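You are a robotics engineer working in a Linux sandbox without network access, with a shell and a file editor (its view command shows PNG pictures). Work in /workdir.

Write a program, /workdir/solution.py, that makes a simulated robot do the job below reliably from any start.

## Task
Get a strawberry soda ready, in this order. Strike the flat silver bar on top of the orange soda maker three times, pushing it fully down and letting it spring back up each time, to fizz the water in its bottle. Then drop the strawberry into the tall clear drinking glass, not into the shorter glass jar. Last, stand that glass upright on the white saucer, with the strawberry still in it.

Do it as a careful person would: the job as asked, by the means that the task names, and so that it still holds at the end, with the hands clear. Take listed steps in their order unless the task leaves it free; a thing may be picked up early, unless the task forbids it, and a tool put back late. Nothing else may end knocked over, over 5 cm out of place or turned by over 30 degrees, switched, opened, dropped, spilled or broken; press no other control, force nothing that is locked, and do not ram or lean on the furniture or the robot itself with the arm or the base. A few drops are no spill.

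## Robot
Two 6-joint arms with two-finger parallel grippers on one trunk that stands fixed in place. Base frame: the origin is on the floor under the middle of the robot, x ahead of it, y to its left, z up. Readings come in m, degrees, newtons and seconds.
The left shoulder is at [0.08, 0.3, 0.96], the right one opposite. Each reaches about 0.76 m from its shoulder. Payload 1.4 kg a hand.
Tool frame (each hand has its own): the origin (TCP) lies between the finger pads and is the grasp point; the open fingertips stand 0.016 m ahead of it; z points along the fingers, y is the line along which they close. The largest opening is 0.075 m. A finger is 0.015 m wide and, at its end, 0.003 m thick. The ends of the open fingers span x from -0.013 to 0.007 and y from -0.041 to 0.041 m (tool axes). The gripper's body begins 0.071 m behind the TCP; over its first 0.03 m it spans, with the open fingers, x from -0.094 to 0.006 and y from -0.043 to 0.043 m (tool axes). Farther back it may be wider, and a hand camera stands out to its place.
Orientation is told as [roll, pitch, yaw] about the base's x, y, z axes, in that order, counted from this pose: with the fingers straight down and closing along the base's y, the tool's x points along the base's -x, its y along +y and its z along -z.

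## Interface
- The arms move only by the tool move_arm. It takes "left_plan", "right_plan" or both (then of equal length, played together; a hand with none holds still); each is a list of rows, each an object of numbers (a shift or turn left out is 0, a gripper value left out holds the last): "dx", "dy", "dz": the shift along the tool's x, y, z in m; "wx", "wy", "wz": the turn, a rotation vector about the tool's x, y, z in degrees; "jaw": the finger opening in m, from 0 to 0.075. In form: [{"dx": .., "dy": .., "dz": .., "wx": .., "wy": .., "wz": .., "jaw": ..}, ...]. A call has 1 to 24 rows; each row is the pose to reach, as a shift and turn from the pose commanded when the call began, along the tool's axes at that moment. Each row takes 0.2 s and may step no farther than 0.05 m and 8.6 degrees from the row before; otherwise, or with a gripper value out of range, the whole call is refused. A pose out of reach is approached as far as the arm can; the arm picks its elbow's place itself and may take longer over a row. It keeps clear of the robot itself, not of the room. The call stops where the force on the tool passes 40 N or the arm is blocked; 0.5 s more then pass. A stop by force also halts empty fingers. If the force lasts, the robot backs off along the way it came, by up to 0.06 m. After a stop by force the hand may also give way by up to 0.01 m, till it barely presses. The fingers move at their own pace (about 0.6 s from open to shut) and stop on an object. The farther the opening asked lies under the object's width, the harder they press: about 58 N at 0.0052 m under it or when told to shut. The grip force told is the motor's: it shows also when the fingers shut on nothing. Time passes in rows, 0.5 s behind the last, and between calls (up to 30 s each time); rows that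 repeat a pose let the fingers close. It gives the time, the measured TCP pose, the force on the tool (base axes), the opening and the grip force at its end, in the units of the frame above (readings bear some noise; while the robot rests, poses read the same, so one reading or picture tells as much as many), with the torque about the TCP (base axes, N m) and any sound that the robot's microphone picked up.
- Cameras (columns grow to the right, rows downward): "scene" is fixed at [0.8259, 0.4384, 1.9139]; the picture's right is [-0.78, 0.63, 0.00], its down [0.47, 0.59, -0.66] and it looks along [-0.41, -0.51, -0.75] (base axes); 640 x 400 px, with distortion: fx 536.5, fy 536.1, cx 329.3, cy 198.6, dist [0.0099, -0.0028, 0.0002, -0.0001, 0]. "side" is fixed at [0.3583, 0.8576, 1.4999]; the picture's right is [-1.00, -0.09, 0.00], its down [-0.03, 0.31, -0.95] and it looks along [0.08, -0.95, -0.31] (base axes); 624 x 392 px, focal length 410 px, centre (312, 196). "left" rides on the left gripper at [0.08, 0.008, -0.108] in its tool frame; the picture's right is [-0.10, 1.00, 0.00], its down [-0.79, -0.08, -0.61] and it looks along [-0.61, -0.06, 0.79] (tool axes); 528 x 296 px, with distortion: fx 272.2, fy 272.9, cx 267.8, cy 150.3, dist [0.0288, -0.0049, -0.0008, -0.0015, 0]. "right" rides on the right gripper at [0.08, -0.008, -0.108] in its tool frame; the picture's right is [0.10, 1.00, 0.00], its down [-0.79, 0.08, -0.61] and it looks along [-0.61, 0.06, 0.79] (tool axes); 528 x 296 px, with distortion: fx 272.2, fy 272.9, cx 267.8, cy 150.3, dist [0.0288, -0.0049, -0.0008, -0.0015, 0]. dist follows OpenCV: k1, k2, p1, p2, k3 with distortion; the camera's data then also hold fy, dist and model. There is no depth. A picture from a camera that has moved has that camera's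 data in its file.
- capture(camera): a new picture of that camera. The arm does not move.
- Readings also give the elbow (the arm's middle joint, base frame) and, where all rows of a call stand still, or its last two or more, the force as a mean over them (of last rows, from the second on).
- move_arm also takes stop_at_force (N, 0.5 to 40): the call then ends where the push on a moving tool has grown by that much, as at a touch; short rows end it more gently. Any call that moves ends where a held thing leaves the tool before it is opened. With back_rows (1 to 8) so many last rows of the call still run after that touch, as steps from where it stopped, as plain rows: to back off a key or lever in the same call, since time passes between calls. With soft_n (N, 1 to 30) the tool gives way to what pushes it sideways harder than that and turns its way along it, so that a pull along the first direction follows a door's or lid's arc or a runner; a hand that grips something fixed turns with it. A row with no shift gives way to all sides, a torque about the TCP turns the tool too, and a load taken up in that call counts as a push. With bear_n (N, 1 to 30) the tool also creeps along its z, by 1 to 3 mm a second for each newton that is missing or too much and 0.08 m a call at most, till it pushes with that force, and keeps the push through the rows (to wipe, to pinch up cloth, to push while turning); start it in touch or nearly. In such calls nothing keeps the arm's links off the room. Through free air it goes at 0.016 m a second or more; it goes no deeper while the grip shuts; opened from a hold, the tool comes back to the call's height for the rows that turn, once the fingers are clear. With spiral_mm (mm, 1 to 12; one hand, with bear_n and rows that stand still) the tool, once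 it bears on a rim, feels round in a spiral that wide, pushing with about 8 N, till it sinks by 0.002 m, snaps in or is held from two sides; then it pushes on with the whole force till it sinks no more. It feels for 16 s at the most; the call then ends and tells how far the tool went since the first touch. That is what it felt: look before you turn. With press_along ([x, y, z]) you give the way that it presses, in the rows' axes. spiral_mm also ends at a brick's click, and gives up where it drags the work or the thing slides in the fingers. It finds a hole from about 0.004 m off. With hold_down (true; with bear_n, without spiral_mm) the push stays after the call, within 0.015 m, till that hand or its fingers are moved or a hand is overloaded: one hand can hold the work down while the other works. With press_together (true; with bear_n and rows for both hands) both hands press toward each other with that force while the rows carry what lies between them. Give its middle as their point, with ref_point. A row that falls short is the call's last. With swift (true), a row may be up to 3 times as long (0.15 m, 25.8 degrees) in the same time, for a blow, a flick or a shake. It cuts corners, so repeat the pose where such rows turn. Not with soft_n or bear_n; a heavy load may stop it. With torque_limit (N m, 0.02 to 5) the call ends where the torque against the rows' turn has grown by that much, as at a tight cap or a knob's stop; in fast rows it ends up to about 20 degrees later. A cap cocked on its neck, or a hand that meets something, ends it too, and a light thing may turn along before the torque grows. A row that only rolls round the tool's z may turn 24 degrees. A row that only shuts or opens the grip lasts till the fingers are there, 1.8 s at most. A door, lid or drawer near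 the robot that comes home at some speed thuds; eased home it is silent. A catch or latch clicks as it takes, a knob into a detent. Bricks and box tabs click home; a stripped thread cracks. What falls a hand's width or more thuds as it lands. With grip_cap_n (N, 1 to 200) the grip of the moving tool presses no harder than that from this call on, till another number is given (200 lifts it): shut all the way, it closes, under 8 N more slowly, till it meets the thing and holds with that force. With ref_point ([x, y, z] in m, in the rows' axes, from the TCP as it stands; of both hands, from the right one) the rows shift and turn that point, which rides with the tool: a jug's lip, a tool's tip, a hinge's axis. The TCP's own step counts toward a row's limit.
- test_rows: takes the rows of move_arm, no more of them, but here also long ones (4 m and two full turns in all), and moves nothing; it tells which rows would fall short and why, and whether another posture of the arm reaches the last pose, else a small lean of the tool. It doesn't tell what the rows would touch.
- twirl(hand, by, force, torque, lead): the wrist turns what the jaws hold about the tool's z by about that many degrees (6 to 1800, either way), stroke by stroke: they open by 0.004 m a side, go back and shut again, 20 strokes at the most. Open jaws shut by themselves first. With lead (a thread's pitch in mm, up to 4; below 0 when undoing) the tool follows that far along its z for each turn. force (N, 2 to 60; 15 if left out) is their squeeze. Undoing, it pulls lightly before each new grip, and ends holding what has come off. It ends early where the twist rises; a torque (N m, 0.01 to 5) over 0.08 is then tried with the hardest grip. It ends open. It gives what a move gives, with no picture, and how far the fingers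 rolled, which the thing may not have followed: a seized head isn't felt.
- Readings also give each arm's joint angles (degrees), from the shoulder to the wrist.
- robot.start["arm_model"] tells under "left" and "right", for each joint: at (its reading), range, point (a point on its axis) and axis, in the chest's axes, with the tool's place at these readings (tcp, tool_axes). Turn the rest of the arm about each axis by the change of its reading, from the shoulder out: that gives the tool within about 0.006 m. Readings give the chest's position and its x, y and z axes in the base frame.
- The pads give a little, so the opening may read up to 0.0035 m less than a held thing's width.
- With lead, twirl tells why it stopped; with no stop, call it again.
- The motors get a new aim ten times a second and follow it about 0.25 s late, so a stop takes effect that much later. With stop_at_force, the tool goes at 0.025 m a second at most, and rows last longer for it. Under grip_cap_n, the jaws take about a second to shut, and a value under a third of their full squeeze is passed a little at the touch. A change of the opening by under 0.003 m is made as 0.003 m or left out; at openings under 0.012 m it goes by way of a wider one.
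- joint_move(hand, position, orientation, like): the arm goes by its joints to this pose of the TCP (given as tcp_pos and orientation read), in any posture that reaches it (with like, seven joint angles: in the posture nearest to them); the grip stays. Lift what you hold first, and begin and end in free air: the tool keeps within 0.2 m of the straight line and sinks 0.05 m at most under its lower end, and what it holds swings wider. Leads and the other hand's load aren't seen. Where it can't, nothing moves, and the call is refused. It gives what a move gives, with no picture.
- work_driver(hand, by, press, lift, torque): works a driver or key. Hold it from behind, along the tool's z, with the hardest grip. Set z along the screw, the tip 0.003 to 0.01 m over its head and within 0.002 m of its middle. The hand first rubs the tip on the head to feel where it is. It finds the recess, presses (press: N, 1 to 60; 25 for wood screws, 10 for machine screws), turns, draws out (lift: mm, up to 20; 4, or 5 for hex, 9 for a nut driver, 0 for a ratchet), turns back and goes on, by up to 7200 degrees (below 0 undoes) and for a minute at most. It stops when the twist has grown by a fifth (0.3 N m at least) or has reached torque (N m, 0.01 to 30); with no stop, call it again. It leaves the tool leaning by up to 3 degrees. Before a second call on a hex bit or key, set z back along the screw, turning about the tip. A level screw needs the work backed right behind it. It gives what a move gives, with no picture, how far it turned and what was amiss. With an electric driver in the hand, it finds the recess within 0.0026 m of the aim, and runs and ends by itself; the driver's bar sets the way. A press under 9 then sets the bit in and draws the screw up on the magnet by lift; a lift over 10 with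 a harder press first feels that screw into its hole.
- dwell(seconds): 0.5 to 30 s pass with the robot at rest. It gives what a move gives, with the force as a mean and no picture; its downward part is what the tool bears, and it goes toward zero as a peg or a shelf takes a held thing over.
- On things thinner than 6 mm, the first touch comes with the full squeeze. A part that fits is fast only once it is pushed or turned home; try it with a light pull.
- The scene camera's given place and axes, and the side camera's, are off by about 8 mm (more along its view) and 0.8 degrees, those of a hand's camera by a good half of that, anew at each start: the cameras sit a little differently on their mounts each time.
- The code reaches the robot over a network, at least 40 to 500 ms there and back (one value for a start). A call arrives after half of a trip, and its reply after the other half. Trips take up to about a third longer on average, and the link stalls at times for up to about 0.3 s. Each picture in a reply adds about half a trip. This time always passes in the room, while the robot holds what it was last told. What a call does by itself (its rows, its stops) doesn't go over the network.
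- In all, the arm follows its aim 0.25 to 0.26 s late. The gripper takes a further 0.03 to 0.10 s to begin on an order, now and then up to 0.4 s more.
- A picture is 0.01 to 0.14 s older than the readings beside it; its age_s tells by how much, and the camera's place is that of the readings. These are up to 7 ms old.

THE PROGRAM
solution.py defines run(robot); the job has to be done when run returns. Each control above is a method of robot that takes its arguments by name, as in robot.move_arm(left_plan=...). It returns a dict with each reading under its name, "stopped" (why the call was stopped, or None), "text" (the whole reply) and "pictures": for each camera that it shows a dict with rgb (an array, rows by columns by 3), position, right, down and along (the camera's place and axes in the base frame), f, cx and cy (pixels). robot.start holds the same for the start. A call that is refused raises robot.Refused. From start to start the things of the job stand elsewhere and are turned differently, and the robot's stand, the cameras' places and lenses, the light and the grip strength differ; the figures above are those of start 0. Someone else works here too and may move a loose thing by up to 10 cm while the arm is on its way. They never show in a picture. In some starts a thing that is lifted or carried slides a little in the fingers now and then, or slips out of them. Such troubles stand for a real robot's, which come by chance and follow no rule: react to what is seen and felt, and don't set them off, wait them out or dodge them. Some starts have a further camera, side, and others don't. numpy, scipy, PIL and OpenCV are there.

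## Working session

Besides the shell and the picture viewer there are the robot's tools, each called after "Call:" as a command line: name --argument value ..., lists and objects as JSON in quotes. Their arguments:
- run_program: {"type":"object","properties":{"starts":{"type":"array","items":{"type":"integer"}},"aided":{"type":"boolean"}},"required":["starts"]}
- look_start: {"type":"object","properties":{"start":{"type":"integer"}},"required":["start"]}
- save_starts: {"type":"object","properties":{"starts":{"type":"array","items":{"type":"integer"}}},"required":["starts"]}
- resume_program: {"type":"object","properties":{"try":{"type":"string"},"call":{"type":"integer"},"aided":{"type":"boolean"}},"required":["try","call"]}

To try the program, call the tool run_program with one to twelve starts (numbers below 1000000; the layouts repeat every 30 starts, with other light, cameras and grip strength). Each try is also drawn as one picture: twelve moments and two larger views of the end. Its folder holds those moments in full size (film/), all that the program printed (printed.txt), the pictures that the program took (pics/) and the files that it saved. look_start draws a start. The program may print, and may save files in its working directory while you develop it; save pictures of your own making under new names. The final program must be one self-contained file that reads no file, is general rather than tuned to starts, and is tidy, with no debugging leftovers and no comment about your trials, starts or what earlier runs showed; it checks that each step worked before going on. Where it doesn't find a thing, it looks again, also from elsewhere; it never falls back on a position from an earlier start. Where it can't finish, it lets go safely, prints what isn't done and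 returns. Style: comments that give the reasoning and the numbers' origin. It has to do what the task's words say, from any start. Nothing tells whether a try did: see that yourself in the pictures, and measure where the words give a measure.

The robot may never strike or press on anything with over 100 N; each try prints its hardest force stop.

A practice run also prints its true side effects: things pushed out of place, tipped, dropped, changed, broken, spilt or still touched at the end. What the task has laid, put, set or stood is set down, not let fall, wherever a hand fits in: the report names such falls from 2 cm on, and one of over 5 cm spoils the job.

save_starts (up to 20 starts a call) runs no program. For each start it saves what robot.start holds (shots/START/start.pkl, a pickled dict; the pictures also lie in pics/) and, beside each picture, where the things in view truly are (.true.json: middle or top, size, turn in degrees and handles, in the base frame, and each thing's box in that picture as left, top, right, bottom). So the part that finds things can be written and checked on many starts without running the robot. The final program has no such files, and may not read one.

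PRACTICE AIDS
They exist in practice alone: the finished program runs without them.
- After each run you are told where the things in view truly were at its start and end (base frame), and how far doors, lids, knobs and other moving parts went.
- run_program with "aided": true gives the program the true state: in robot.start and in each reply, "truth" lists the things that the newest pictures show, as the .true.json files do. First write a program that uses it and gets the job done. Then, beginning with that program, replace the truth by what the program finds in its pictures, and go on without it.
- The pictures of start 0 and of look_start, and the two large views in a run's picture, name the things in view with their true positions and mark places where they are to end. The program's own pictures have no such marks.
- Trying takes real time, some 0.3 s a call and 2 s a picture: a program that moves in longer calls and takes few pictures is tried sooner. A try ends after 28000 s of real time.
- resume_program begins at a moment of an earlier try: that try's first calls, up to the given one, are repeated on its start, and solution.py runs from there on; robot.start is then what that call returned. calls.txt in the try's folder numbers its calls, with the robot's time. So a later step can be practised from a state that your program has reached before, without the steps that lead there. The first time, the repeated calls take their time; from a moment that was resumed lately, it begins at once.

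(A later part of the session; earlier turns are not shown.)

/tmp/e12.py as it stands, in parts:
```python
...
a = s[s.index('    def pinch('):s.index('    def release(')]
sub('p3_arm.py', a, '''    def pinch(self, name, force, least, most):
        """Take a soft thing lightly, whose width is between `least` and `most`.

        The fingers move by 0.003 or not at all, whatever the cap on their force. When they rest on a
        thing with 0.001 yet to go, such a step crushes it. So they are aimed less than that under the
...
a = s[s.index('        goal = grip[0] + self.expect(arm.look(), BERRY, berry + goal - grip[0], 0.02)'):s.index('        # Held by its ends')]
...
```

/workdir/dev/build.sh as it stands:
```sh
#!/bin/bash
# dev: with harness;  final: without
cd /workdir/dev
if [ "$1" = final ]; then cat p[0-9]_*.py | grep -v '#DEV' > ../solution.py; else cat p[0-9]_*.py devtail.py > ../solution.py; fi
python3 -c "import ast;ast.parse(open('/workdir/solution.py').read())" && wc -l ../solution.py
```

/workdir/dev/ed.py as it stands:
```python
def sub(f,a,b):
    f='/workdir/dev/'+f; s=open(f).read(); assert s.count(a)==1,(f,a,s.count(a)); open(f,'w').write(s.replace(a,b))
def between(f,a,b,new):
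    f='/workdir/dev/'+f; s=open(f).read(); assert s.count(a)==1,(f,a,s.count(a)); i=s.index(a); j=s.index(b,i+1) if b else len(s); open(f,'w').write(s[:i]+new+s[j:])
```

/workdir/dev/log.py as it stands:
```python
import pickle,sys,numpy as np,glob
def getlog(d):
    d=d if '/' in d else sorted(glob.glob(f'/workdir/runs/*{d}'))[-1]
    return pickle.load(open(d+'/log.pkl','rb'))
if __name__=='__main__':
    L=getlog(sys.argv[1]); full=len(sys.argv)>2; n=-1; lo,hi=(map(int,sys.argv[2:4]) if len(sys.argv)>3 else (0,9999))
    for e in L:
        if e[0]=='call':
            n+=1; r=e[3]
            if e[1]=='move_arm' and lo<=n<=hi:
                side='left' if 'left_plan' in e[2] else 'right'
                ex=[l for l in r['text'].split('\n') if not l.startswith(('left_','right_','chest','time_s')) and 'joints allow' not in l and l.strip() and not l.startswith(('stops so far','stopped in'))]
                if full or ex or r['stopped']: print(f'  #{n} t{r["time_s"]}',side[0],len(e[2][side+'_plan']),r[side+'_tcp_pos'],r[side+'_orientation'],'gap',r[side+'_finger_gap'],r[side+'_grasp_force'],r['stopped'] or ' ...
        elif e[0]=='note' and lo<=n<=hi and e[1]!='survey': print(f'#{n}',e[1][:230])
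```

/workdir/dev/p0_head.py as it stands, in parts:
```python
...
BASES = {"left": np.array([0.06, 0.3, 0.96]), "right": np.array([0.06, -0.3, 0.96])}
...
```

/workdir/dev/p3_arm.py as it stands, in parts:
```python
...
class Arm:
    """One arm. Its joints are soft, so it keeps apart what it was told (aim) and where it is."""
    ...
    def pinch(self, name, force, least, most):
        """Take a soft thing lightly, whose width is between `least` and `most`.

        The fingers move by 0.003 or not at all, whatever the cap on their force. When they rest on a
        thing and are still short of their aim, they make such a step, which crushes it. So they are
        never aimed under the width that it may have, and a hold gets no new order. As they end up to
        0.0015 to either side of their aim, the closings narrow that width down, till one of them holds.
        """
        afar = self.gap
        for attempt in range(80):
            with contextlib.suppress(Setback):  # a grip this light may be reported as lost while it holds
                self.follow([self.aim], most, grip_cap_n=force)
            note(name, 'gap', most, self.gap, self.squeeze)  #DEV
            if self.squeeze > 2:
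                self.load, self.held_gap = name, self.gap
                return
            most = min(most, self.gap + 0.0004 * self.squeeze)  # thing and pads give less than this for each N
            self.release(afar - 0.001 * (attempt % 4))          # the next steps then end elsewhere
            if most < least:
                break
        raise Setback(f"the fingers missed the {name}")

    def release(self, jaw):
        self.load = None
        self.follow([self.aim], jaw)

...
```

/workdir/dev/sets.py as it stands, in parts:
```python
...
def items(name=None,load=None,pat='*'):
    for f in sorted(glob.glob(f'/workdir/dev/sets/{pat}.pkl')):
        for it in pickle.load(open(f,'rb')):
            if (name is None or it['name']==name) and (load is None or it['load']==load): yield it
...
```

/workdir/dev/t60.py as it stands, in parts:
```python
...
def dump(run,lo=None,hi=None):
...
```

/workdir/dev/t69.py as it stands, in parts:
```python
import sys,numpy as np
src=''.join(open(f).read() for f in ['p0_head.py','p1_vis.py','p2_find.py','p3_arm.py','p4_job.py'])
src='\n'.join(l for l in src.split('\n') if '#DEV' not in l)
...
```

```bash
cd /workdir/dev; python3 - <<'E'
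from log import getlog
L=[e for e in getlog('121_start140') if e[0]=='call']
t=0
for n in list(range(98,103))+list(range(117,129)):
    e=L[n]; r=e[3]
    if 'left_tcp_pos' not in r: continue
    b=[x['centre'] for x in r.get('truth',[]) if x['name']=='strawberry']
    row=e[2].get('left_plan',[{}])[-1]
    print(n,f"dt {r['time_s']-L[n-1][3].get('time_s',0):.1f}",round(row.get('jaw',0),5),r['left_tcp_pos'],r['left_orientation'],r['left_force'],r['left_finger_gap'],r['left_grasp_force'],b,r['stopped'])
print(L[125][3]['text'][:700])
E
```

```text
98 dt 1.1 0 [0.4313, -0.0078, 0.9118] [-0.2, -46.0, -39.9] [-4.7, 2.8, -0.8] 0.049 0.0 [[0.437, -0.009, 0.905]] None
99 dt 1.7 0 [0.4311, -0.0073, 0.9119] [-0.2, -45.7, -39.9] [-3.9, 3.0, 0.6] 0.049 0.2 [[0.437, -0.009, 0.905]] None
100 dt 1.1 0 [0.4308, -0.0071, 0.9121] [-0.3, -45.6, -39.9] [-3.1, 2.2, -0.8] 0.049 0.1 [[0.437, -0.009, 0.905]] None
101 dt 2.2 0.0305 [0.4302, -0.0077, 0.9121] [-0.2, -45.5, -40.0] [-2.5, 1.0, 1.0] 0.0301 0.2 [[0.437, -0.009, 0.905]] None
102 dt 1.3 0.049 [0.4305, -0.0074, 0.9122] [0.0, -45.5, -40.1] [-2.0, 1.4, -0.1] 0.049 0.0 [[0.437, -0.009, 0.905]] None
117 dt 2.1 0.0282 [0.4308, -0.0077, 0.9124] [0.0, -45.4, -40.1] [-0.2, 0.9, 0.9] 0.0272 0.1 [[0.437, -0.008, 0.905]] None
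118 dt 1.4 0.049 [0.4308, -0.0077, 0.9124] [0.0, -45.4, -40.1] [-0.7, 0.4, 0.9] 0.0493 0.1 [[0.437, -0.008, 0.905]] None
119 dt 2.9 0.02724 [0.4309, -0.0077, 0.9123] [0.0, -45.4, -40.1] [-1.7, 1.5, 0.5] 0.0282 0.0 [[0.437, -0.008, 0.905]] None
120 dt 1.3 0.048 [0.4308, -0.0076, 0.9123] [0.0, -45.4, -40.1] [-1.4, 0.6, 0.3] 0.0483 0.1 [[0.437, -0.008, 0.905]] None
121 dt 2.6 0.02724 [0.4306, -0.008, 0.9123] [0.0, -45.4, -40.2] [-0.1, 0.3, 0.3] 0.0262 0.8 [[0.437, -0.008, 0.906]] None
122 dt 1.3 0.047 [0.4307, -0.0078, 0.9122] [0.0, -45.4, -40.2] [-0.1, 0.4, 0.1] 0.0474 0.1 [[0.437, -0.008, 0.905]] None
123 dt 2.3 0.02652 [0.4306, -0.008, 0.9122] [0.0, -45.4, -40.2] [-2.1, 1.5, 0.3] 0.0256 1.9 [[0.437, -0.008, 0.905]] None
124 dt 1.3 0.046 [0.4306, -0.0079, 0.9122] [0.0, -45.4, -40.2] [-1.1, 0.2, 0.6] 0.0458 0.1 [[0.437, -0.008, 0.905]] None
125 dt 2.3 0.02636 [0.4312, -0.0069, 0.912] [0.0, -45.3, -40.1] [-5.4, 3.2, -0.6] 0.0221 28.1 [[0.437, -0.008, 0.905]] None
126 dt 1.6 0 [0.4293, -0.0063, 0.9317] [-0.1, -44.2, -40.2] [0.2, 0.7, -2.9] 0.0262 0.1 [[0.437, -0.008, 0.905]] None
127 dt 1.3 0.049 [0.4291, -0.0067, 0.9331] [0.1, -44.1, -40.3] [-0.9, -0.2, -1.5] 0.0493 0.0 [[0.437, -0.008, 0.905]] None
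128 dt 1.3 0 [0.4179, 0.003, 0.9613] [0.0, -45.3, -40.2] [4.4, -2.5, 0.3] 0.0493 0.0 [[0.437, -0.008, 0.905]] None
time_s: 233.3
left_tcp_pos: [0.4312, -0.0069, 0.912]
left_orientation: [0.0, -45.3, -40.1]
left_force: [-5.4, 3.2, -0.6]
left_mean force: [-1.45, 1.55, 0.21]
left_wrist_torque: [-0.03, 0.05, 0.04]
left_finger_gap: 0.0221
left_grasp_force: 28.1
left_joint angles: [39.5, 19.6, 0.0, 106.6, 8.5, 89.6, -0.4]
left_elbow: [0.1439, 0.2311, 1.209]
right_tcp_pos: [0.2661, -0.4421, 1.1109]
right_orientation: [-0.2, -24.7, -34.2]
right_force: [0.0, 0.1, -0.9]
right_mean force: [0.08, -0.17, -0.02]
right_wrist_torque: [0.03, -0.02, 0.06]
right_finger_gap: 0.0746
right_grasp_force: 0.0
right_joint angles: [-34.6, -10.4, 0.0, 83.7, 82.0, 90.0, -0.3]
right_elbow: [0.037, -0.284, 1.2199]
left joints allow a 
```

```bash
cd /workdir/dev; cp p3_arm.py old/p3_arm_c15.py; python3 - <<'E'
from ed import *
sub('p3_arm.py','''            most = min(most, self.gap + 0.0004 * self.squeeze)  # thing and pads give less than this for each N
            self.release(afar - 0.001 * (attempt % 4))          # the next steps then end elsewhere
''','''            # Thing and pads give under 0.0005 for each N, and the squeeze may read 0.4 N too low.
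            most = min(most, self.gap + 0.0005 * (self.squeeze + 0.4))
            self.release(afar - 0.001 * (attempt % 4))  # the next steps then end elsewhere
''')
E
cat > rig31.py <<'E'

import collections, pickle
LOG = []
def note(*a, **k): LOG[-1].append((round(a[2] * 1000, 2), round(a[3] * 1000, 1), a[4]))
N = 90
def run(robot):
    side = min(BASES, key=lambda s: robot.start[s + '_tcp_pos'][2]); arm = Arm(robot, side); rng = np.random.default_rng(0)
    for i in range(N):
        LOG.append([])
        try: arm.pinch('b', 5, 0.02, 0.0275)
        except Setback as e: print(i, e)
        if arm.gap < 24e-3: print('narrow', i, LOG[-1][-4:])
        arm.release(rng.uniform(0.048, 0.050))
    print(len(LOG), 'grips', sum(map(len, LOG)), 'closings', sorted(map(len, LOG))[::9], max(map(len, LOG)))
    print('force', sorted(collections.Counter(int(l[-1][2]) for l in LOG).items()))
    print('last aims', sorted(collections.Counter(round(l[-1][0], 1) for l in LOG).items()))
    s = [x for l in LOG for x in l]
    print('max to go in touch', sorted(round(x[1] - x[0], 1) for x in s if x[2] > 0.45)[-8:])
    pickle.dump(LOG, open('rig.pkl', 'wb'))
E
cat p0_head.py p1_vis.py p2_find.py p3_arm.py rig31.py > ../solution.py
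```

```text
(no output)
```

Call:
resume_program --try "121_start140" --call 100 --aided true

```text
start 140: the program ran to its end; ended at 4744 s after 2848 calls; force stops 0; side effects: none; picture: runs/122_start140/film.png
truly, at the start (base frame, m): soda maker lever middle [0.666, -0.03, 1.245], turned to -0.0 degrees (shut 0.0, open 8.0); strawberry middle [0.437, -0.009, 0.905], turned 101.0 degrees; water glass middle [0.431, -0.117, 0.945], turned 21.0 degrees; saucer middle [0.397, 0.204, 0.902], turned 101.0 degrees; scrub brush middle [0.41, 0.39, 0.925], turned 90.0 degrees; yogurt jar middle [0.48, 0.53, 0.933], turned -90.0 degrees; ice maker button middle [0.576, -0.51, 1.15], slid to -0.0 (shut 0.0, open 0.004); utensil drawer middle [0.5, 0.2, 0.748], slid to 0.0 (shut 0.0, open 0.359); berry bowl middle [0.43, -0.75, 0.916], turned 90.0 degrees; filtered water jug middle [0.665, 0.25, 0.964], turned -90.0 degrees; ice maker water jug middle [0.609, -0.506, 0.995], turned -90.0 degrees; gravity water filter middle [0.68, 0.25, 0.989], turned -90.0 degrees; water filter crock middle [0.68, 0.25, 1.143], turned -90.0 degrees; spoon drawer middle [0.501, -0.385, 0.748], slid to 0.0 (shut 0.0, open 0.359); ice bin middle [0.61, -0.394, 0.965], turned -90.0 degrees; yogurt starter cup middle [0.45, 0.69, 0.92], turned 90.0 degrees
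truly, at the end (base frame, m): soda maker lever middle [0.666, -0.03, 1.245], turned to -0.0 degrees (shut 0.0, open 8.0); strawberry middle [0.439, -0.008, 0.905], turned 99.0 degrees; water glass middle [0.431, -0.117, 0.945], turned 21.0 degrees; saucer middle [0.397, 0.204, 0.902], turned 101.0 degrees; soda maker bottle middle [0.63, -0.03, 1.012], turned -90.0 degrees; utensil drawer middle [0.5, 0.2, 0.748], slid to 0.0 (shut 0.0, open 0.359); soda maker seal middle [0.63, -0.03, 1.138], slid to -0.0 (shut 0.0, open 0.008); ice maker button middle [0.576, -0.51, 1.15], slid to -0.0 (shut 0.0, open 0.004); soda maker middle [0.68, -0.03, 1.055], turned -90.0 degrees; filtered water jug middle [0.665, 0.25, 0.964], turned -90.0 degrees; gravity water filter middle [0.68, 0.25, 0.989], turned -90.0 degrees; ice maker water jug middle [0.609, -0.506, 0.995], turned -90.0 degrees; ice bin middle [0.61, -0.394, 0.965], turned -90.0 degrees; scrub brush middle [0.41, 0.39, 0.925], turned 90.0 degrees; berry bowl middle [0.43, -0.75, 0.916], turned 90.0 degrees; water filter crock middle [0.68, 0.25, 1.143], turned -90.0 degrees
truly, parts that move: soda maker lever turns from 0 (shut) to 8 (open) degrees: -0 at the start, -0 to 7.3 on the way, -0 at the end; ice maker button slides from 0 (shut) to 4 (open) mm: -0 at the start, -0 to -0 on the way, -0 at the end; utensil drawer slides from 0 (shut) to 359 (open) mm: 0 at the start, 0 to 0 on the way, 0 at the end; spoon drawer slides from 0 (shut) to 359 (open) mm: 0 at the start, 0 to 0 on the way, 0 at the end; yogurt maker lid turns from 0 (shut) to 100 (open) degrees: -0 at the start, -0 to -0 on the way, -0 at the end; soda maker seal slides from 0 (shut) to 8 (open) mm: -0 at the start, -0 to 6.8 on the way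, -0 at the end
90 grips 1424 closings [2, 6, 8, 11, 13, 14, 16, 17, 21, 33] 50
force [(2, 82), (3, 8)]
last aims [(26.4, 7), (26.5, 1), (26.6, 34), (26.7, 15), (26.8, 13), (26.9, 13), (27.0, 7)]
max to go in touch [0.3, 0.3, 0.3, 0.3, 0.3, 0.3, 0.5, 0.5]
```

```bash
cd /workdir/dev; ./build.sh final; diff old/final_c16a.py ../solution.py; cp ../solution.py old/final_c16b.py; awk 'length>125{print FNR": "length}' ../solution.py; grep -c 'DEV\|note(\|pickle\|truth' ../solution.py; sed -n '/def pinch/,/def release/p' ../solution.py; ls ../runs | tail -3
```

```text
1362 ../solution.py
690,691c690,692
<             most = min(most, self.gap + 0.0004 * self.squeeze)  # thing and pads give less than this for each N
<             self.release(afar - 0.001 * (attempt % 4))          # the next steps then end elsewhere
---
>             # Thing and pads give under 0.0005 for each N, and the squeeze may read 0.4 N too low.
>             most = min(most, self.gap + 0.0005 * (self.squeeze + 0.4))
>             self.release(afar - 0.001 * (attempt % 4))  # the next steps then end elsewhere
0
    def pinch(self, name, force, least, most):
        """Take a soft thing lightly, whose width is between `least` and `most`.

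        The fingers move by 0.003 or not at all, whatever the cap on their force. When they rest on a
        thing and are still short of their aim, they make such a step, which crushes it. So they are
        never aimed under the width that it may have, and a hold gets no new order. As they end up to
        0.0015 to either side of their aim, the closings narrow that width down, till one of them holds.
        """
        afar = self.gap
        for attempt in range(80):
            with contextlib.suppress(Setback):  # a grip this light may be reported as lost while it holds
                self.follow([self.aim], most, grip_cap_n=force)
            if self.squeeze > 2:
                self.load, self.held_gap = name, self.gap
                return
            # Thing and pads give under 0.0005 for each N, and the squeeze may read 0.4 N too low.
            most = min(most, self.gap + 0.0005 * (self.squeeze + 0.4))
            self.release(afar - 0.001 * (attempt % 4))  # the next steps then end elsewhere
            if most < least:
                break
        raise Setback(f"the fingers missed the {name}")

    def release(self, jaw):
121_start149
121_start150
122_start140
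```

Call:
run_program --starts '[151,152,153,154,155,156,157,158,159,160]'

```text
start 151: the program ran to its end; ended at 404 s after 301 calls; force stops 0; side effects: none; picture: runs/123_start151/film.png
truly, at the start (base frame, m): soda maker lever middle [0.766, 0.22, 1.245], turned to -0.0 degrees (shut 0.0, open 8.0); strawberry middle [0.416, 0.127, 0.905], turned -113.0 degrees; water glass middle [0.499, 0.105, 0.945], turned -49.0 degrees; saucer middle [0.506, 0.436, 0.902], turned 94.0 degrees; berry bowl middle [0.53, -0.5, 0.916], turned 90.0 degrees; utensil drawer middle [0.6, 0.45, 0.748], slid to 0.0 (shut 0.0, open 0.359); spoon drawer middle [0.601, -0.135, 0.748], slid to 0.0 (shut 0.0, open 0.359); scrub brush middle [0.51, 0.64, 0.925], turned 90.0 degrees; ice maker water jug middle [0.709, -0.256, 0.995], turned -90.0 degrees; soda maker bottle middle [0.73, 0.22, 1.012], turned -90.0 degrees; ice bin middle [0.71, -0.144, 0.965], turned -90.0 degrees
truly, at the end (base frame, m): soda maker lever middle [0.766, 0.22, 1.245], turned to -0.0 degrees (shut 0.0, open 8.0); strawberry middle [0.505, 0.437, 0.919], turned -83.0 degrees; water glass middle [0.51, 0.437, 0.95], turned -19.0 degrees; saucer middle [0.506, 0.436, 0.902], turned 94.0 degrees; berry bowl middle [0.53, -0.5, 0.916], turned 90.0 degrees; scrub brush middle [0.51, 0.64, 0.925], turned 90.0 degrees; ice maker button middle [0.676, -0.26, 1.15], slid to -0.0 (shut 0.0, open 0.004)
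truly, parts that move: soda maker lever turns from 0 (shut) to 8 (open) degrees: -0 at the start, -0 to 7.3 on the way, -0 at the end; utensil drawer slides from 0 (shut) to 359 (open) mm: 0 at the start, 0 to 0 on the way, 0 at the end; spoon drawer slides from 0 (shut) to 359 (open) mm: 0 at the start, 0 to 0 on the way, 0 at the end; soda maker seal slides from 0 (shut) to 8 (open) mm: -0 at the start, -0 to 6.8 on the way, -0 at the end; ice maker button slides from 0 (shut) to 4 (open) mm: -0 at the start, -0 to -0 on the way, -0 at the end; water filter tap turns from 0 (shut) to 90 (open) degrees: -0 at the start, -0 to -0 on the way, -0 at the end; yogurt maker button slides from 0 (shut) to 4 (open) mm: -0 at the start, -0 to -0 on the way, -0 at the end

start 152: the program ran to its end; ended at 369 s after 253 calls; force stops 0; side effects: none; picture: runs/123_start152/film.png
truly, at the start (base frame, m): soda maker lever middle [0.716, -0.08, 1.245], turned to -0.0 degrees (shut 0.0, open 8.0); strawberry middle [0.431, -0.032, 0.905], turned -94.0 degrees; water glass middle [0.508, -0.28, 0.945], turned -27.0 degrees; saucer middle [0.493, 0.149, 0.902], turned 38.0 degrees; scrub brush middle [0.46, 0.34, 0.925], turned 90.0 degrees; yogurt jar middle [0.53, 0.48, 0.933], turned -90.0 degrees; spoon drawer middle [0.551, -0.435, 0.748], slid to 0.0 (shut 0.0, open 0.359); utensil drawer middle [0.55, 0.15, 0.748], slid to 0.0 (shut 0.0, open 0.359); yogurt maker button middle [0.638, 0.43, 0.934], slid to -0.0 (shut 0.0, open 0.004); yogurt starter cup middle [0.5, 0.64, 0.92], turned 90.0 degrees; ice bin middle [0.66, -0.444, 0.965], turned -90.0 degrees; filtered water jug middle [0.715, 0.2, 0.964], turned -90.0 degrees; gravity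 water filter middle [0.73, 0.2, 0.989], turned -90.0 degrees; soda maker bottle middle [0.68, -0.08, 1.012], turned -90.0 degrees
truly, at the end (base frame, m): soda maker lever middle [0.716, -0.08, 1.245], turned to -0.0 degrees (shut 0.0, open 8.0); strawberry middle [0.5, 0.162, 0.919], turned -45.0 degrees; water glass middle [0.495, 0.152, 0.95], turned 22.0 degrees; saucer middle [0.493, 0.149, 0.902], turned 38.0 degrees; scrub brush middle [0.46, 0.34, 0.925], turned 90.0 degrees; yogurt jar middle [0.53, 0.48, 0.933], turned -90.0 degrees; yogurt starter cup middle [0.5, 0.64, 0.92], turned 90.0 degrees; ice maker button middle [0.626, -0.56, 1.15], slid to -0.0 (shut 0.0, open 0.004); yogurt maker button middle [0.638, 0.43, 0.934], slid to -0.0 (shut 0.0, open 0.004); ice maker water jug middle [0.659, -0.556, 0.995], turned -90.0 degrees; ice bin middle [0.66, -0.444, 0.965], turned -90.0 degrees
truly, parts that move: soda maker lever turns from 0 (shut) to 8 (open) degrees: -0 at the start, -0 to 7.3 on the way, -0 at the end; spoon drawer slides from 0 (shut) to 359 (open) mm: 0 at the start, 0 to 0 on the way, 0 at the end; utensil drawer slides from 0 (shut) to 359 (open) mm: 0 at the start, 0 to 0 on the way, 0 at the end; yogurt maker button slides from 0 (shut) to 4 (open) mm: -0 at the start, -0 to -0 on the way, -0 at the end; ice maker button slides from 0 (shut) to 4 (open) mm: -0 at the start, -0 to -0 on the way, -0 at the end; soda maker seal slides from 0 (shut) to 8 (open) mm: -0 at the start, -0 to 6.8 on the way, -0 at the end; water filter tap turns from 0 (shut) to 90 (open) degrees: -0 at the start, -0 to -0 on the way, -0 at the end

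start 153: the program ran to its end; ended at 299 s after 227 calls; force stops 0; side effects: none; picture: runs/123_start153/film.png
truly, at the start (base frame, m): soda maker lever middle [0.766, 0.17, 1.245], turned to -0.0 degrees (shut 0.0, open 8.0); strawberry middle [0.434, 0.155, 0.905], turned -83.0 degrees; water glass middle [0.574, 0.131, 0.945], turned -166.0 degrees; saucer middle [0.525, 0.315, 0.902], turned 166.0 degrees; berry bowl middle [0.53, -0.55, 0.916], turned 90.0 degrees; utensil drawer middle [0.6, 0.4, 0.748], slid to 0.0 (shut 0.0, open 0.359); spoon drawer middle [0.601, -0.185, 0.748], slid to 0.0 (shut 0.0, open 0.359); scrub brush middle [0.51, 0.59, 0.925], turned 90.0 degrees; ice maker water jug middle [0.709, -0.306, 0.995], turned -90.0 degrees; ice bin middle [0.71, -0.194, 0.965], turned -90.0 degrees
truly, at the end (base frame, m): soda maker lever middle [0.766, 0.17, 1.245], turned to -0.0 degrees (shut 0.0, open 8.0); strawberry middle [0.53, 0.316, 0.919], turned -61.0 degrees; water glass middle [0.528, 0.315, 0.95], turned -146.0 degrees; saucer middle [0.525, 0.315, 0.902], turned 166.0 degrees; berry bowl middle [0.53, -0.55, 0.916], turned 90.0 degrees; scrub brush middle [0.51, 0.59, 0.925], turned 90.0 degrees; ice maker button middle [0.676, -0.31, 1.15], slid to -0.0 (shut 0.0, open 0.004)
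truly, parts that move: soda maker lever turns from 0 (shut) to 8 (open) degrees: -0 at the start, -0 to 7.3 on the way, -0 at the end; utensil drawer slides from 0 (shut) to 359 (open) mm: 0 at the start, 0 to 0 on the way, 0 at the end; spoon drawer slides from 0 (shut) to 359 (open) mm: 0 at the start, 0 to 0 on the way, 0 at the end; water filter tap turns from 0 (shut) to 90 (open) degrees: -0 at the start, -0 to -0 on the way, -0 at the end; soda maker seal slides from 0 (shut) to 8 (open) mm: -0 at the start, -0 to 6.8 on the way, -0 at the end; ice maker button slides from 0 (shut) to 4 (open) mm: -0 at the start, -0 to -0 on the way, -0 at the end; yogurt maker button slides from 0 (shut) to 4 (open) mm: -0 at the start, -0 to -0 on the way, -0 at the end

start 154: the program ran to its end; ended at 303 s after 209 calls; force stops 0; side effects: none; picture: runs/123_start154/film.png
truly, at the start (base frame, m): soda maker lever middle [0.766, 0.17, 1.245], turned to -0.0 degrees (shut 0.0, open 8.0); strawberry middle [0.456, 0.109, 0.905], turned -35.0 degrees; water glass middle [0.45, -0.013, 0.945], turned 76.0 degrees; saucer middle [0.576, 0.384, 0.902], turned 72.0 degrees; berry bowl middle [0.53, -0.55, 0.916], turned 90.0 degrees; utensil drawer middle [0.6, 0.4, 0.748], slid to 0.0 (shut 0.0, open 0.359); spoon drawer middle [0.601, -0.185, 0.748], slid to 0.0 (shut 0.0, open 0.359); scrub brush middle [0.51, 0.59, 0.925], turned 90.0 degrees; ice maker water jug middle [0.709, -0.306, 0.995], turned -90.0 degrees; ice bin middle [0.71, -0.194, 0.965], turned -90.0 degrees
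truly, at the end (base frame, m): soda maker lever middle [0.766, 0.17, 1.245], turned to -0.0 degrees (shut 0.0, open 8.0); strawberry middle [0.597, 0.382, 0.921], turned -1.0 degrees; water glass middle [0.583, 0.379, 0.95], turned 124.0 degrees; saucer middle [0.576, 0.384, 0.902], turned 72.0 degrees; berry bowl middle [0.53, -0.55, 0.916], turned 90.0 degrees; scrub brush middle [0.51, 0.59, 0.925], turned 90.0 degrees; ice maker button middle [0.676, -0.31, 1.15], slid to -0.0 (shut 0.0, open 0.004)
truly, parts that move: soda maker lever turns from 0 (shut) to 8 (open) degrees: -0 at the start, -0 to 7.3 on the way, -0 at the end; utensil drawer slides from 0 (shut) to 359 (open) mm: 0 at the start, 0 to 0 on the way, 0 at the end; spoon drawer slides from 0 (shut) to 359 (open) mm: 0 at the start, 0 to 0 on the way, 0 at the end; soda maker seal slides from 0 (shut) to 8 (open) mm: -0 at the start, -0 to 6.8 on the way, -0 at the end; ice maker button slides from 0 (shut) to 4 (open) mm: -0 at the start, -0 to -0 on the way, -0 at the end; water filter tap turns from 0 (shut) to 90 (open) degrees: -0 at the start, -0 to -0 on the way, -0 at the end; yogurt maker button slides from 0 (shut) to 4 (open) mm: -0 at the start, -0 to -0 on the way, -0 at the end

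start 155: the program ran to its end; ended at 279 s after 203 calls; force stops 0; side effects: none; picture: runs/123_start155/film.png
truly, at the start (base frame, m): soda maker lever middle [0.716, -0.08, 1.245], turned to -0.0 degrees (shut 0.0, open 8.0); strawberry middle [0.474, -0.112, 0.905], turned -156.0 degrees; water glass middle [0.518, -0.277, 0.945], turned -94.0 degrees; saucer middle [0.462, 0.141, 0.902], turned 164.0 degrees; scrub brush middle [0.46, 0.34, 0.925], turned 90.0 degrees; yogurt jar middle [0.53, 0.48, 0.933], turned -90.0 degrees; spoon drawer middle [0.551, -0.435, 0.748], slid to 0.0 (shut 0.0, open 0.359); utensil drawer middle [0.55, 0.15, 0.748], slid to 0.0 (shut 0.0, open 0.359); yogurt maker button middle [0.638, 0.43, 0.934], slid to -0.0 (shut 0.0, open 0.004); yogurt starter cup middle [0.5, 0.64, 0.92], turned 90.0 degrees; ice bin middle [0.66, -0.444, 0.965], turned -90.0 degrees; filtered water jug middle [0.715, 0.2, 0.964], turned -90.0 degrees; gravity water filter middle [0.73, 0.2, 0.989], turned -90.0 degrees; soda maker bottle middle [0.68, -0.08, 1.012], turned -90.0 degrees
truly, at the end (base frame, m): soda maker lever middle [0.716, -0.08, 1.245], turned to -0.0 degrees (shut 0.0, open 8.0); strawberry middle [0.472, 0.148, 0.92], turned -127.0 degrees; water glass middle [0.464, 0.144, 0.95], turned -49.0 degrees; saucer middle [0.462, 0.141, 0.902], turned 164.0 degrees; scrub brush middle [0.46, 0.34, 0.925], turned 90.0 degrees; yogurt jar middle [0.53, 0.48, 0.933], turned -90.0 degrees; yogurt starter cup middle [0.5, 0.64, 0.92], turned 90.0 degrees; ice maker button middle [0.626, -0.56, 1.15], slid to -0.0 (shut 0.0, open 0.004); yogurt maker button middle [0.638, 0.43, 0.934], slid to -0.0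 (shut 0.0, open 0.004); ice maker water jug middle [0.659, -0.556, 0.995], turned -90.0 degrees; ice bin middle [0.66, -0.444, 0.965], turned -90.0 degrees
truly, parts that move: soda maker lever turns from 0 (shut) to 8 (open) degrees: -0 at the start, -0 to 7.3 on the way, -0 at the end; spoon drawer slides from 0 (shut) to 359 (open) mm: 0 at the start, 0 to 0 on the way, 0 at the end; utensil drawer slides from 0 (shut) to 359 (open) mm: 0 at the start, 0 to 0 on the way, 0 at the end; yogurt maker button slides from 0 (shut) to 4 (open) mm: -0 at the start, -0 to -0 on the way, -0 at the end; ice maker button slides from 0 (shut) to 4 (open) mm: -0 at the start, -0 to -0 on the way, -0 at the end; soda maker seal slides from 0 (shut) to 8 (open) mm: -0 at the start, -0 to 6.8 on the way, -0 at the end; water filter tap turns from 0 (shut) to 90 (open) degrees: -0 at the start, -0 to -0 on the way, -0 at the end

start 156: the program ran to its end; ended at 455 s after 348 calls; force stops 0; side effects: none; picture: runs/123_start156/film.png
truly, at the start (base frame, m): soda maker lever middle [0.766, 0.22, 1.245], turned to -0.0 degrees (shut 0.0, open 8.0); strawberry middle [0.459, 0.263, 0.905], turned 101.0 degrees; water glass middle [0.55, 0.098, 0.945], turned -168.0 degrees; saucer middle [0.492, 0.396, 0.902], turned -27.0 degrees; berry bowl middle [0.53, -0.5, 0.916], turned 90.0 degrees; spoon drawer middle [0.601, -0.135, 0.748], slid to 0.0 (shut 0.0, open 0.359); utensil drawer middle [0.6, 0.45, 0.748], slid to 0.0 (shut 0.0, open 0.359); scrub brush middle [0.51, 0.64, 0.925], turned 90.0 degrees; ice maker water jug middle [0.709, -0.256, 0.995], turned -90.0 degrees; soda maker bottle middle [0.73, 0.22, 1.012], turned -90.0 degrees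; ice bin middle [0.71, -0.144, 0.965], turned -90.0 degrees
truly, at the end (base frame, m): soda maker lever middle [0.766, 0.22, 1.245], turned to -0.0 degrees (shut 0.0, open 8.0); strawberry middle [0.506, 0.401, 0.921], turned 106.0 degrees; water glass middle [0.493, 0.399, 0.95], turned -145.0 degrees; saucer middle [0.492, 0.396, 0.902], turned -27.0 degrees; berry bowl middle [0.53, -0.5, 0.916], turned 90.0 degrees; scrub brush middle [0.51, 0.64, 0.925], turned 90.0 degrees
truly, parts that move: soda maker lever turns from 0 (shut) to 8 (open) degrees: -0 at the start, -0 to 1.9 on the way, -0 at the end; spoon drawer slides from 0 (shut) to 359 (open) mm: 0 at the start, 0 to 0 on the way, 0 at the end; utensil drawer slides from 0 (shut) to 359 (open) mm: 0 at the start, 0 to 0 on the way, 0 at the end; soda maker seal slides from 0 (shut) to 8 (open) mm: -0 at the start, -0 to 1.8 on the way, -0 at the end; water filter tap turns from 0 (shut) to 90 (open) degrees: -0 at the start, -0 to -0 on the way, -0 at the end; ice maker button slides from 0 (shut) to 4 (open) mm: -0 at the start, -0 to -0 on the way, -0 at the end; yogurt maker button slides from 0 (shut) to 4 (open) mm: -0 at the start, -0 to -0 on the way, -0 at the end

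start 157: the program ran to its end; ended at 391 s after 243 calls; force stops 0; side effects: none; picture: runs/123_start157/film.png
truly, at the start (base frame, m): soda maker lever middle [0.766, 0.17, 1.245], turned to -0.0 degrees (shut 0.0, open 8.0); strawberry middle [0.572, 0.279, 0.905], turned 113.0 degrees; water glass middle [0.566, 0.147, 0.945], turned -78.0 degrees; saucer middle [0.476, 0.397, 0.902], turned 8.0 degrees; berry bowl middle [0.53, -0.55, 0.916], turned 90.0 degrees; utensil drawer middle [0.6, 0.4, 0.748], slid to 0.0 (shut 0.0, open 0.359); spoon drawer middle [0.601, -0.185, 0.748], slid to 0.0 (shut 0.0, open 0.359); scrub brush middle [0.51, 0.59, 0.925], turned 90.0 degrees; ice maker water jug middle [0.709, -0.306, 0.995], turned -90.0 degrees; ice bin middle [0.71, -0.194, 0.965], turned -90.0 degrees
truly, at the end (base frame, m): soda maker lever middle [0.766, 0.17, 1.245], turned to -0.0 degrees (shut 0.0, open 8.0); strawberry middle [0.485, 0.396, 0.919], turned 14.0 degrees; water glass middle [0.479, 0.397, 0.95], turned -51.0 degrees; saucer middle [0.476, 0.397, 0.902], turned 8.0 degrees; scrub brush middle [0.51, 0.59, 0.925], turned 90.0 degrees; berry bowl middle [0.53, -0.55, 0.916], turned 90.0 degrees; ice maker button middle [0.676, -0.31, 1.15], slid to -0.0 (shut 0.0, open 0.004)
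truly, parts that move: soda maker lever turns from 0 (shut) to 8 (open) degrees: -0 at the start, -0 to 7.3 on the way, -0 at the end; utensil drawer slides from 0 (shut) to 359 (open) mm: 0 at the start, 0 to 0 on the way, 0 at the end; spoon drawer slides from 0 (shut) to 359 (open) mm: 0 at the start, 0 to 0 on the way, 0 at the end; soda maker seal slides from 0 (shut) to 8 (open) mm: -0 at the start, -0 to 6.8 on the way, -0 at the end; ice maker button slides from 0 (shut) to 4 (open) mm: -0 at the start, -0 to -0 on the way, -0 at the end; water filter tap turns from 0 (shut) to 90 (open) degrees: -0 at the start, -0 to -0 on the way, -0 at the end; yogurt maker button slides from 0 (shut) to 4 (open) mm: -0 at the start, -0 to -0 on the way, -0 at the end; wrap drawer slides from 0 (shut) to 359 (open) mm: 0 at the start, 0 to 0 on the way, 0 at the end

start 158: the program ran to its end; ended at 352 s after 221 calls; force stops 0; side effects: none; picture: runs/123_start158/film.png
truly, at the start (base frame, m): soda maker lever middle [0.766, 0.17, 1.245], turned to -0.0 degrees (shut 0.0, open 8.0); strawberry middle [0.449, 0.058, 0.905], turned 106.0 degrees; water glass middle [0.548, -0.074, 0.945], turned -32.0 degrees; saucer middle [0.564, 0.209, 0.902], turned 97.0 degrees; utensil drawer middle [0.6, 0.4, 0.748], slid to 0.0 (shut 0.0, open 0.359); spoon drawer middle [0.601, -0.185, 0.748], slid to 0.0 (shut 0.0, open 0.359); scrub brush middle [0.51, 0.59, 0.925], turned 90.0 degrees; ice maker water jug middle [0.709, -0.306, 0.995], turned -90.0 degrees; ice bin middle [0.71, -0.194, 0.965], turned -90.0 degrees
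truly, at the end (base frame, m): soda maker lever middle [0.766, 0.17, 1.245], turned to -0.0 degrees (shut 0.0, open 8.0); strawberry middle [0.57, 0.214, 0.919], turned 121.0 degrees; water glass middle [0.565, 0.209, 0.95], turned -8.0 degrees; saucer middle [0.564, 0.209, 0.902], turned 97.0 degrees; scrub brush middle [0.51, 0.59, 0.925], turned 90.0 degrees; berry bowl middle [0.53, -0.55, 0.916], turned 90.0 degrees; ice maker button middle [0.676, -0.31, 1.15], slid to -0.0 (shut 0.0, open 0.004)
truly, parts that move: soda maker lever turns from 0 (shut) to 8 (open) degrees: -0 at the start, -0 to 7.3 on the way, -0 at the end; utensil drawer slides from 0 (shut) to 359 (open) mm: 0 at the start, 0 to 0 on the way, 0 at the end; spoon drawer slides from 0 (shut) to 359 (open) mm: 0 at the start, 0 to 0 on the way, 0 at the end; soda maker seal slides from 0 (shut) to 8 (open) mm: -0 at the start, -0 to 6.8 on the way, -0 at the end; ice maker button slides from 0 (shut) to 4 (open) mm: -0 at the start, -0 to -0 on the way, -0 at the end; water filter tap turns from 0 (shut) to 90 (open) degrees: -0 at the start, -0 to -0 on the way, -0 at the end

start 159: the program ran to its end; ended at 295 s after 209 calls; force stops 0; side effects: none; picture: runs/123_start159/film.png
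truly, at the start (base frame, m): soda maker lever middle [0.716, 0.12, 1.245], turned to -0.0 degrees (shut 0.0, open 8.0); strawberry middle [0.484, 0.164, 0.905], turned 5.0 degrees; water glass middle [0.524, -0.109, 0.945], turned 176.0 degrees; saucer middle [0.502, 0.32, 0.902], turned 176.0 degrees; utensil drawer middle [0.55, 0.35, 0.748], slid to 0.0 (shut 0.0, open 0.359); spoon drawer middle [0.551, -0.235, 0.748], slid to 0.0 (shut 0.0, open 0.359); scrub brush middle [0.46, 0.54, 0.925], turned 90.0 degrees; ice bin middle [0.66, -0.244, 0.965], turned -90.0 degrees; ice maker water jug middle [0.659, -0.356, 0.995], turned -90.0 degrees; ice maker button middle [0.626, -0.36, 1.15], slid to -0.0 (shut 0.0, open 0.004); soda maker bottle middle [0.68, 0.12, 1.012], turned -90.0 degrees; filtered water jug middle [0.715, 0.4, 0.964], turned -90.0 degrees; wrap drawer middle [0.545, 0.35, 0.518], slid to 0.0 (shut 0.0, open 0.359); gravity water filter middle [0.73, 0.4, 0.989], turned -90.0 degrees; yogurt jar middle [0.53, 0.68, 0.933], turned -90.0 degrees
truly, at the end (base frame, m): soda maker lever middle [0.716, 0.12, 1.245], turned to -0.0 degrees (shut 0.0, open 8.0); strawberry middle [0.492, 0.326, 0.919], turned 63.0 degrees; water glass middle [0.503, 0.323, 0.95], turned -140.0 degrees; saucer middle [0.502, 0.32, 0.902], turned 176.0 degrees; scrub brush middle [0.46, 0.54, 0.925], turned 90.0 degrees; berry bowl middle [0.48, -0.6, 0.916], turned 90.0 degrees; ice maker button middle [0.626, -0.36, 1.15], slid to -0.0 (shut 0.0, open 0.004); yogurt jar middle [0.53, 0.68, 0.933], turned -90.0 degrees; ice maker water jug middle [0.659, -0.356, 0.995], turned -90.0 degrees
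truly, parts that move: soda maker lever turns from 0 (shut) to 8 (open) degrees: -0 at the start, -0 to 7.3 on the way, -0 at the end; utensil drawer slides from 0 (shut) to 359 (open) mm: 0 at the start, 0 to 0 on the way, 0 at the end; spoon drawer slides from 0 (shut) to 359 (open) mm: 0 at the start, 0 to 0 on the way, 0 at the end; ice maker button slides from 0 (shut) to 4 (open) mm: -0 at the start, -0 to -0 on the way, -0 at the end; wrap drawer slides from 0 (shut) to 359 (open) mm: 0 at the start, 0 to 0 on the way, 0 at the end; soda maker seal slides from 0 (shut) to 8 (open) mm: -0 at the start, -0 to 6.8 on the way, -0 at the end; water filter tap turns from 0 (shut) to 90 (open) degrees: -0 at the start, -0 to -0 on the way, -0 at the end; yogurt maker button slides from 0 (shut) to 4 (open) mm: -0 at the start, -0 to -0 on the way, -0 at the end

start 160: the program ran to its end; ended at 330 s after 244 calls; force stops 0; side effects: none; picture: runs/123_start160/film.png
truly, at the start (base frame, m): soda maker lever middle [0.716, 0.22, 1.245], turned to -0.0 degrees (shut 0.0, open 8.0); strawberry middle [0.371, 0.15, 0.905], turned 76.0 degrees; water glass middle [0.522, 0.05, 0.945], turned -39.0 degrees; saucer middle [0.491, 0.352, 0.902], turned -166.0 degrees; berry bowl middle [0.48, -0.5, 0.916], turned 90.0 degrees; utensil drawer middle [0.55, 0.45, 0.748], slid to 0.0 (shut 0.0, open 0.359); spoon drawer middle [0.551, -0.135, 0.748], slid to 0.0 (shut 0.0, open 0.359); ice maker water jug middle [0.659, -0.256, 0.995], turned -90.0 degrees; scrub brush middle [0.46, 0.64, 0.925], turned 90.0 degrees; soda maker bottle middle [0.68, 0.22, 1.012], turned -90.0 degrees; ice bin middle [0.66, -0.144, 0.965], turned -90.0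 degrees; ice maker button middle [0.626, -0.26, 1.15], slid to -0.0 (shut 0.0, open 0.004); water filter tap middle [0.68, 0.467, 1.068], turned to -0.0 degrees (shut 0.0, open 90.0)
truly, at the end (base frame, m): soda maker lever middle [0.716, 0.22, 1.245], turned to -0.0 degrees (shut 0.0, open 8.0); strawberry middle [0.485, 0.347, 0.915], turned 106.0 degrees; water glass middle [0.493, 0.354, 0.95], turned 0.0 degrees; saucer middle [0.491, 0.352, 0.902], turned -166.0 degrees; berry bowl middle [0.48, -0.5, 0.916], turned 90.0 degrees; scrub brush middle [0.46, 0.64, 0.925], turned 90.0 degrees; ice maker button middle [0.626, -0.26, 1.15], slid to -0.0 (shut 0.0, open 0.004); brown egg middle [0.505, -0.731, 0.922], turned 90.0 degrees; water filter tap middle [0.68, 0.467, 1.068], turned to -0.0 degrees (shut 0.0, open 90.0); blender speed dial middle [0.657, -0.58, 0.975], turned to 0.0 degrees (shut 0.0, open 120.0)
truly, parts that move: soda maker lever turns from 0 (shut) to 8 (open) degrees: -0 at the start, -0 to 7.3 on the way, -0 at the end; utensil drawer slides from 0 (shut) to 359 (open) mm: 0 at the start, 0 to 0 on the way, 0 at the end; spoon drawer slides from 0 (shut) to 359 (open) mm: 0 at the start, 0 to 0 on the way, 0 at the end; ice maker button slides from 0 (shut) to 4 (open) mm: -0 at the start, -0 to -0 on the way, -0 at the end; water filter tap turns from 0 (shut) to 90 (open) degrees: -0 at the start, -0 to -0 on the way, -0 at the end; soda maker seal slides from 0 (shut) to 8 (open) mm: -0 at the start, -0 to 6.8 on the way, -0 at the end; blender speed dial turns from 0 (shut) to 120 (open) degrees: 0 at the start, 0 to 0 on the way, 0 at the end; yogurt maker button slides from 0 (shut) to 4 (open) mm: -0 at the start, -0 to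 -0 on the way, -0 at the end
```

```bash
cd /workdir/runs; for d in 123_start*; do echo "$d printed: [$(cat $d/printed.txt)] pics $(ls $d/pics/*.png | wc -l): $(ls $d/pics | grep png | sed 's/.png//; s/_left/L/; s/_right/R/; s/_scene/S/; s/_side/D/' | tail -n +15 | tr '\n' ' ')"; done; sed -n '44,72p' 123_start156/calls.txt | tr '\n' ';'; ls 123_start156/film
```

```text
123_start151 printed: [] pics 45: 039L 044L 046L 049L 052L 057L 059L 088L 090L 093L 096L 273L 277L 280L 284L 286L 288L 291L 295L 298L 303L 305L 308L 311L 313L 315L 317L 320L 322L 330L 335L 
123_start152 printed: [] pics 46: 035R 041L 046R 049R 054R 058R 087R 089R 093R 095R 209R 214R 218R 220R 224R 227R 230R 233R 241R 244R 247R 250R 252R 254R 257R 259R 261R 263R 265R 267R 276R 284L 
123_start153 printed: [] pics 43: 039L 044L 046L 049L 054L 056L 085L 087L 090L 093L 186L 193L 197L 199L 202L 205L 208L 212L 217L 220L 223L 227L 231L 233L 235L 237L 239L 249L 255L 
123_start154 printed: [] pics 47: 038L 045L 047L 053R 061L 065L 092L 094L 097L 101L 156L 162L 169R 174L 177L 181L 184L 187L 190L 195L 198L 201L 204L 207L 209L 211L 213L 215L 217L 219L 221L 232L 237L 
123_start155 printed: [] pics 46: 035R 041L 046R 049R 054R 056R 076R 078R 082R 084R 151R 158R 162R 164R 167R 170R 173R 177R 181R 186R 192R 195R 198R 200R 202R 204R 206R 209R 211R 213R 222R 230L 
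123_start156 printed: [] pics 55: 037L 042L 044L 047L 052L 054L 077L 080L 083L 086L 273L 278L 283L 286L 288L 292L 296L 299L 302L 306L 310L 313L 316L 318L 320L 322L 324L 326L 335L 341L 343L 346L 349L 352L 357L 361L 364L 367L 369L 378L 384L 
123_start157 printed: [] pics 50: 040L 045L 048L 051L 056L 058L 087L 089L 093L 098L 101L 103L 107L 110L 202L 207L 210L 213L 218L 220L 222L 225L 228L 232L 235L 240L 243L 246L 250L 252L 254L 256L 258L 260L 270L 275L 
123_start158 printed: [] pics 45: 039L 044L 049L 052L 058R 066L 069L 097R 100R 104R 106R 174R 182R 187R 189R 193L 197L 200L 203L 211L 215L 218L 222L 226L 228L 230L 232L 234L 236L 246L 252L 
123_start159 printed: [] pics 46: 038L 043L 045L 052R 059L 063L 094R 099L 102L 105L 165L 170L 176R 178R 183L 186L 191L 194L 197L 200L 204L 207L 209L 211L 213L 215L 217L 219L 222L 224L 233L 239L 
123_start160 printed: [] pics 52: 038L 043L 046L 049L 052L 057L 060L 089L 091L 095L 098L 176L 185L 191L 194L 196L 199L 203L 206L 213L 219L 221L 224L 228L 231L 234L 239L 243L 246L 248L 250L 252L 254L 256L 258L 260L 271L 276L 
44 84.9 s capture;45 87.1 s move_arm;46 87.1 s capture;47 89.7 s move_arm;48 90.7 s move_arm;49 91.9 s move_arm;50 93.5 s move_arm;51 94.3 s move_arm;52 95.2 s move_arm;53 96.9 s move_arm;54 97.7 s move_arm;55 99.3 s move_arm;56 100.1 s move_arm;57 101.0 s move_arm;58 101.8 s move_arm;59 102.7 s move_arm;60 103.9 s move_arm;61 106.9 s move_arm;62 107.8 s move_arm;63 110.0 s move_arm;64 111.6 s dwell;65 111.7 s capture;66 114.5 s move_arm;67 114.6 s capture;68 116.0 s move_arm;69 117.4 s move_arm;70 117.5 s capture;71 118.5 s move_arm;72 119.3 s move_arm;00_0s.png
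01_21s.png
02_36s.png
03_90s.png
04_114s.png
05_144s.png
06_169s.png
07_213s.png
08_265s.png
09_327s.png
10_385s.png
11_455s.png
```

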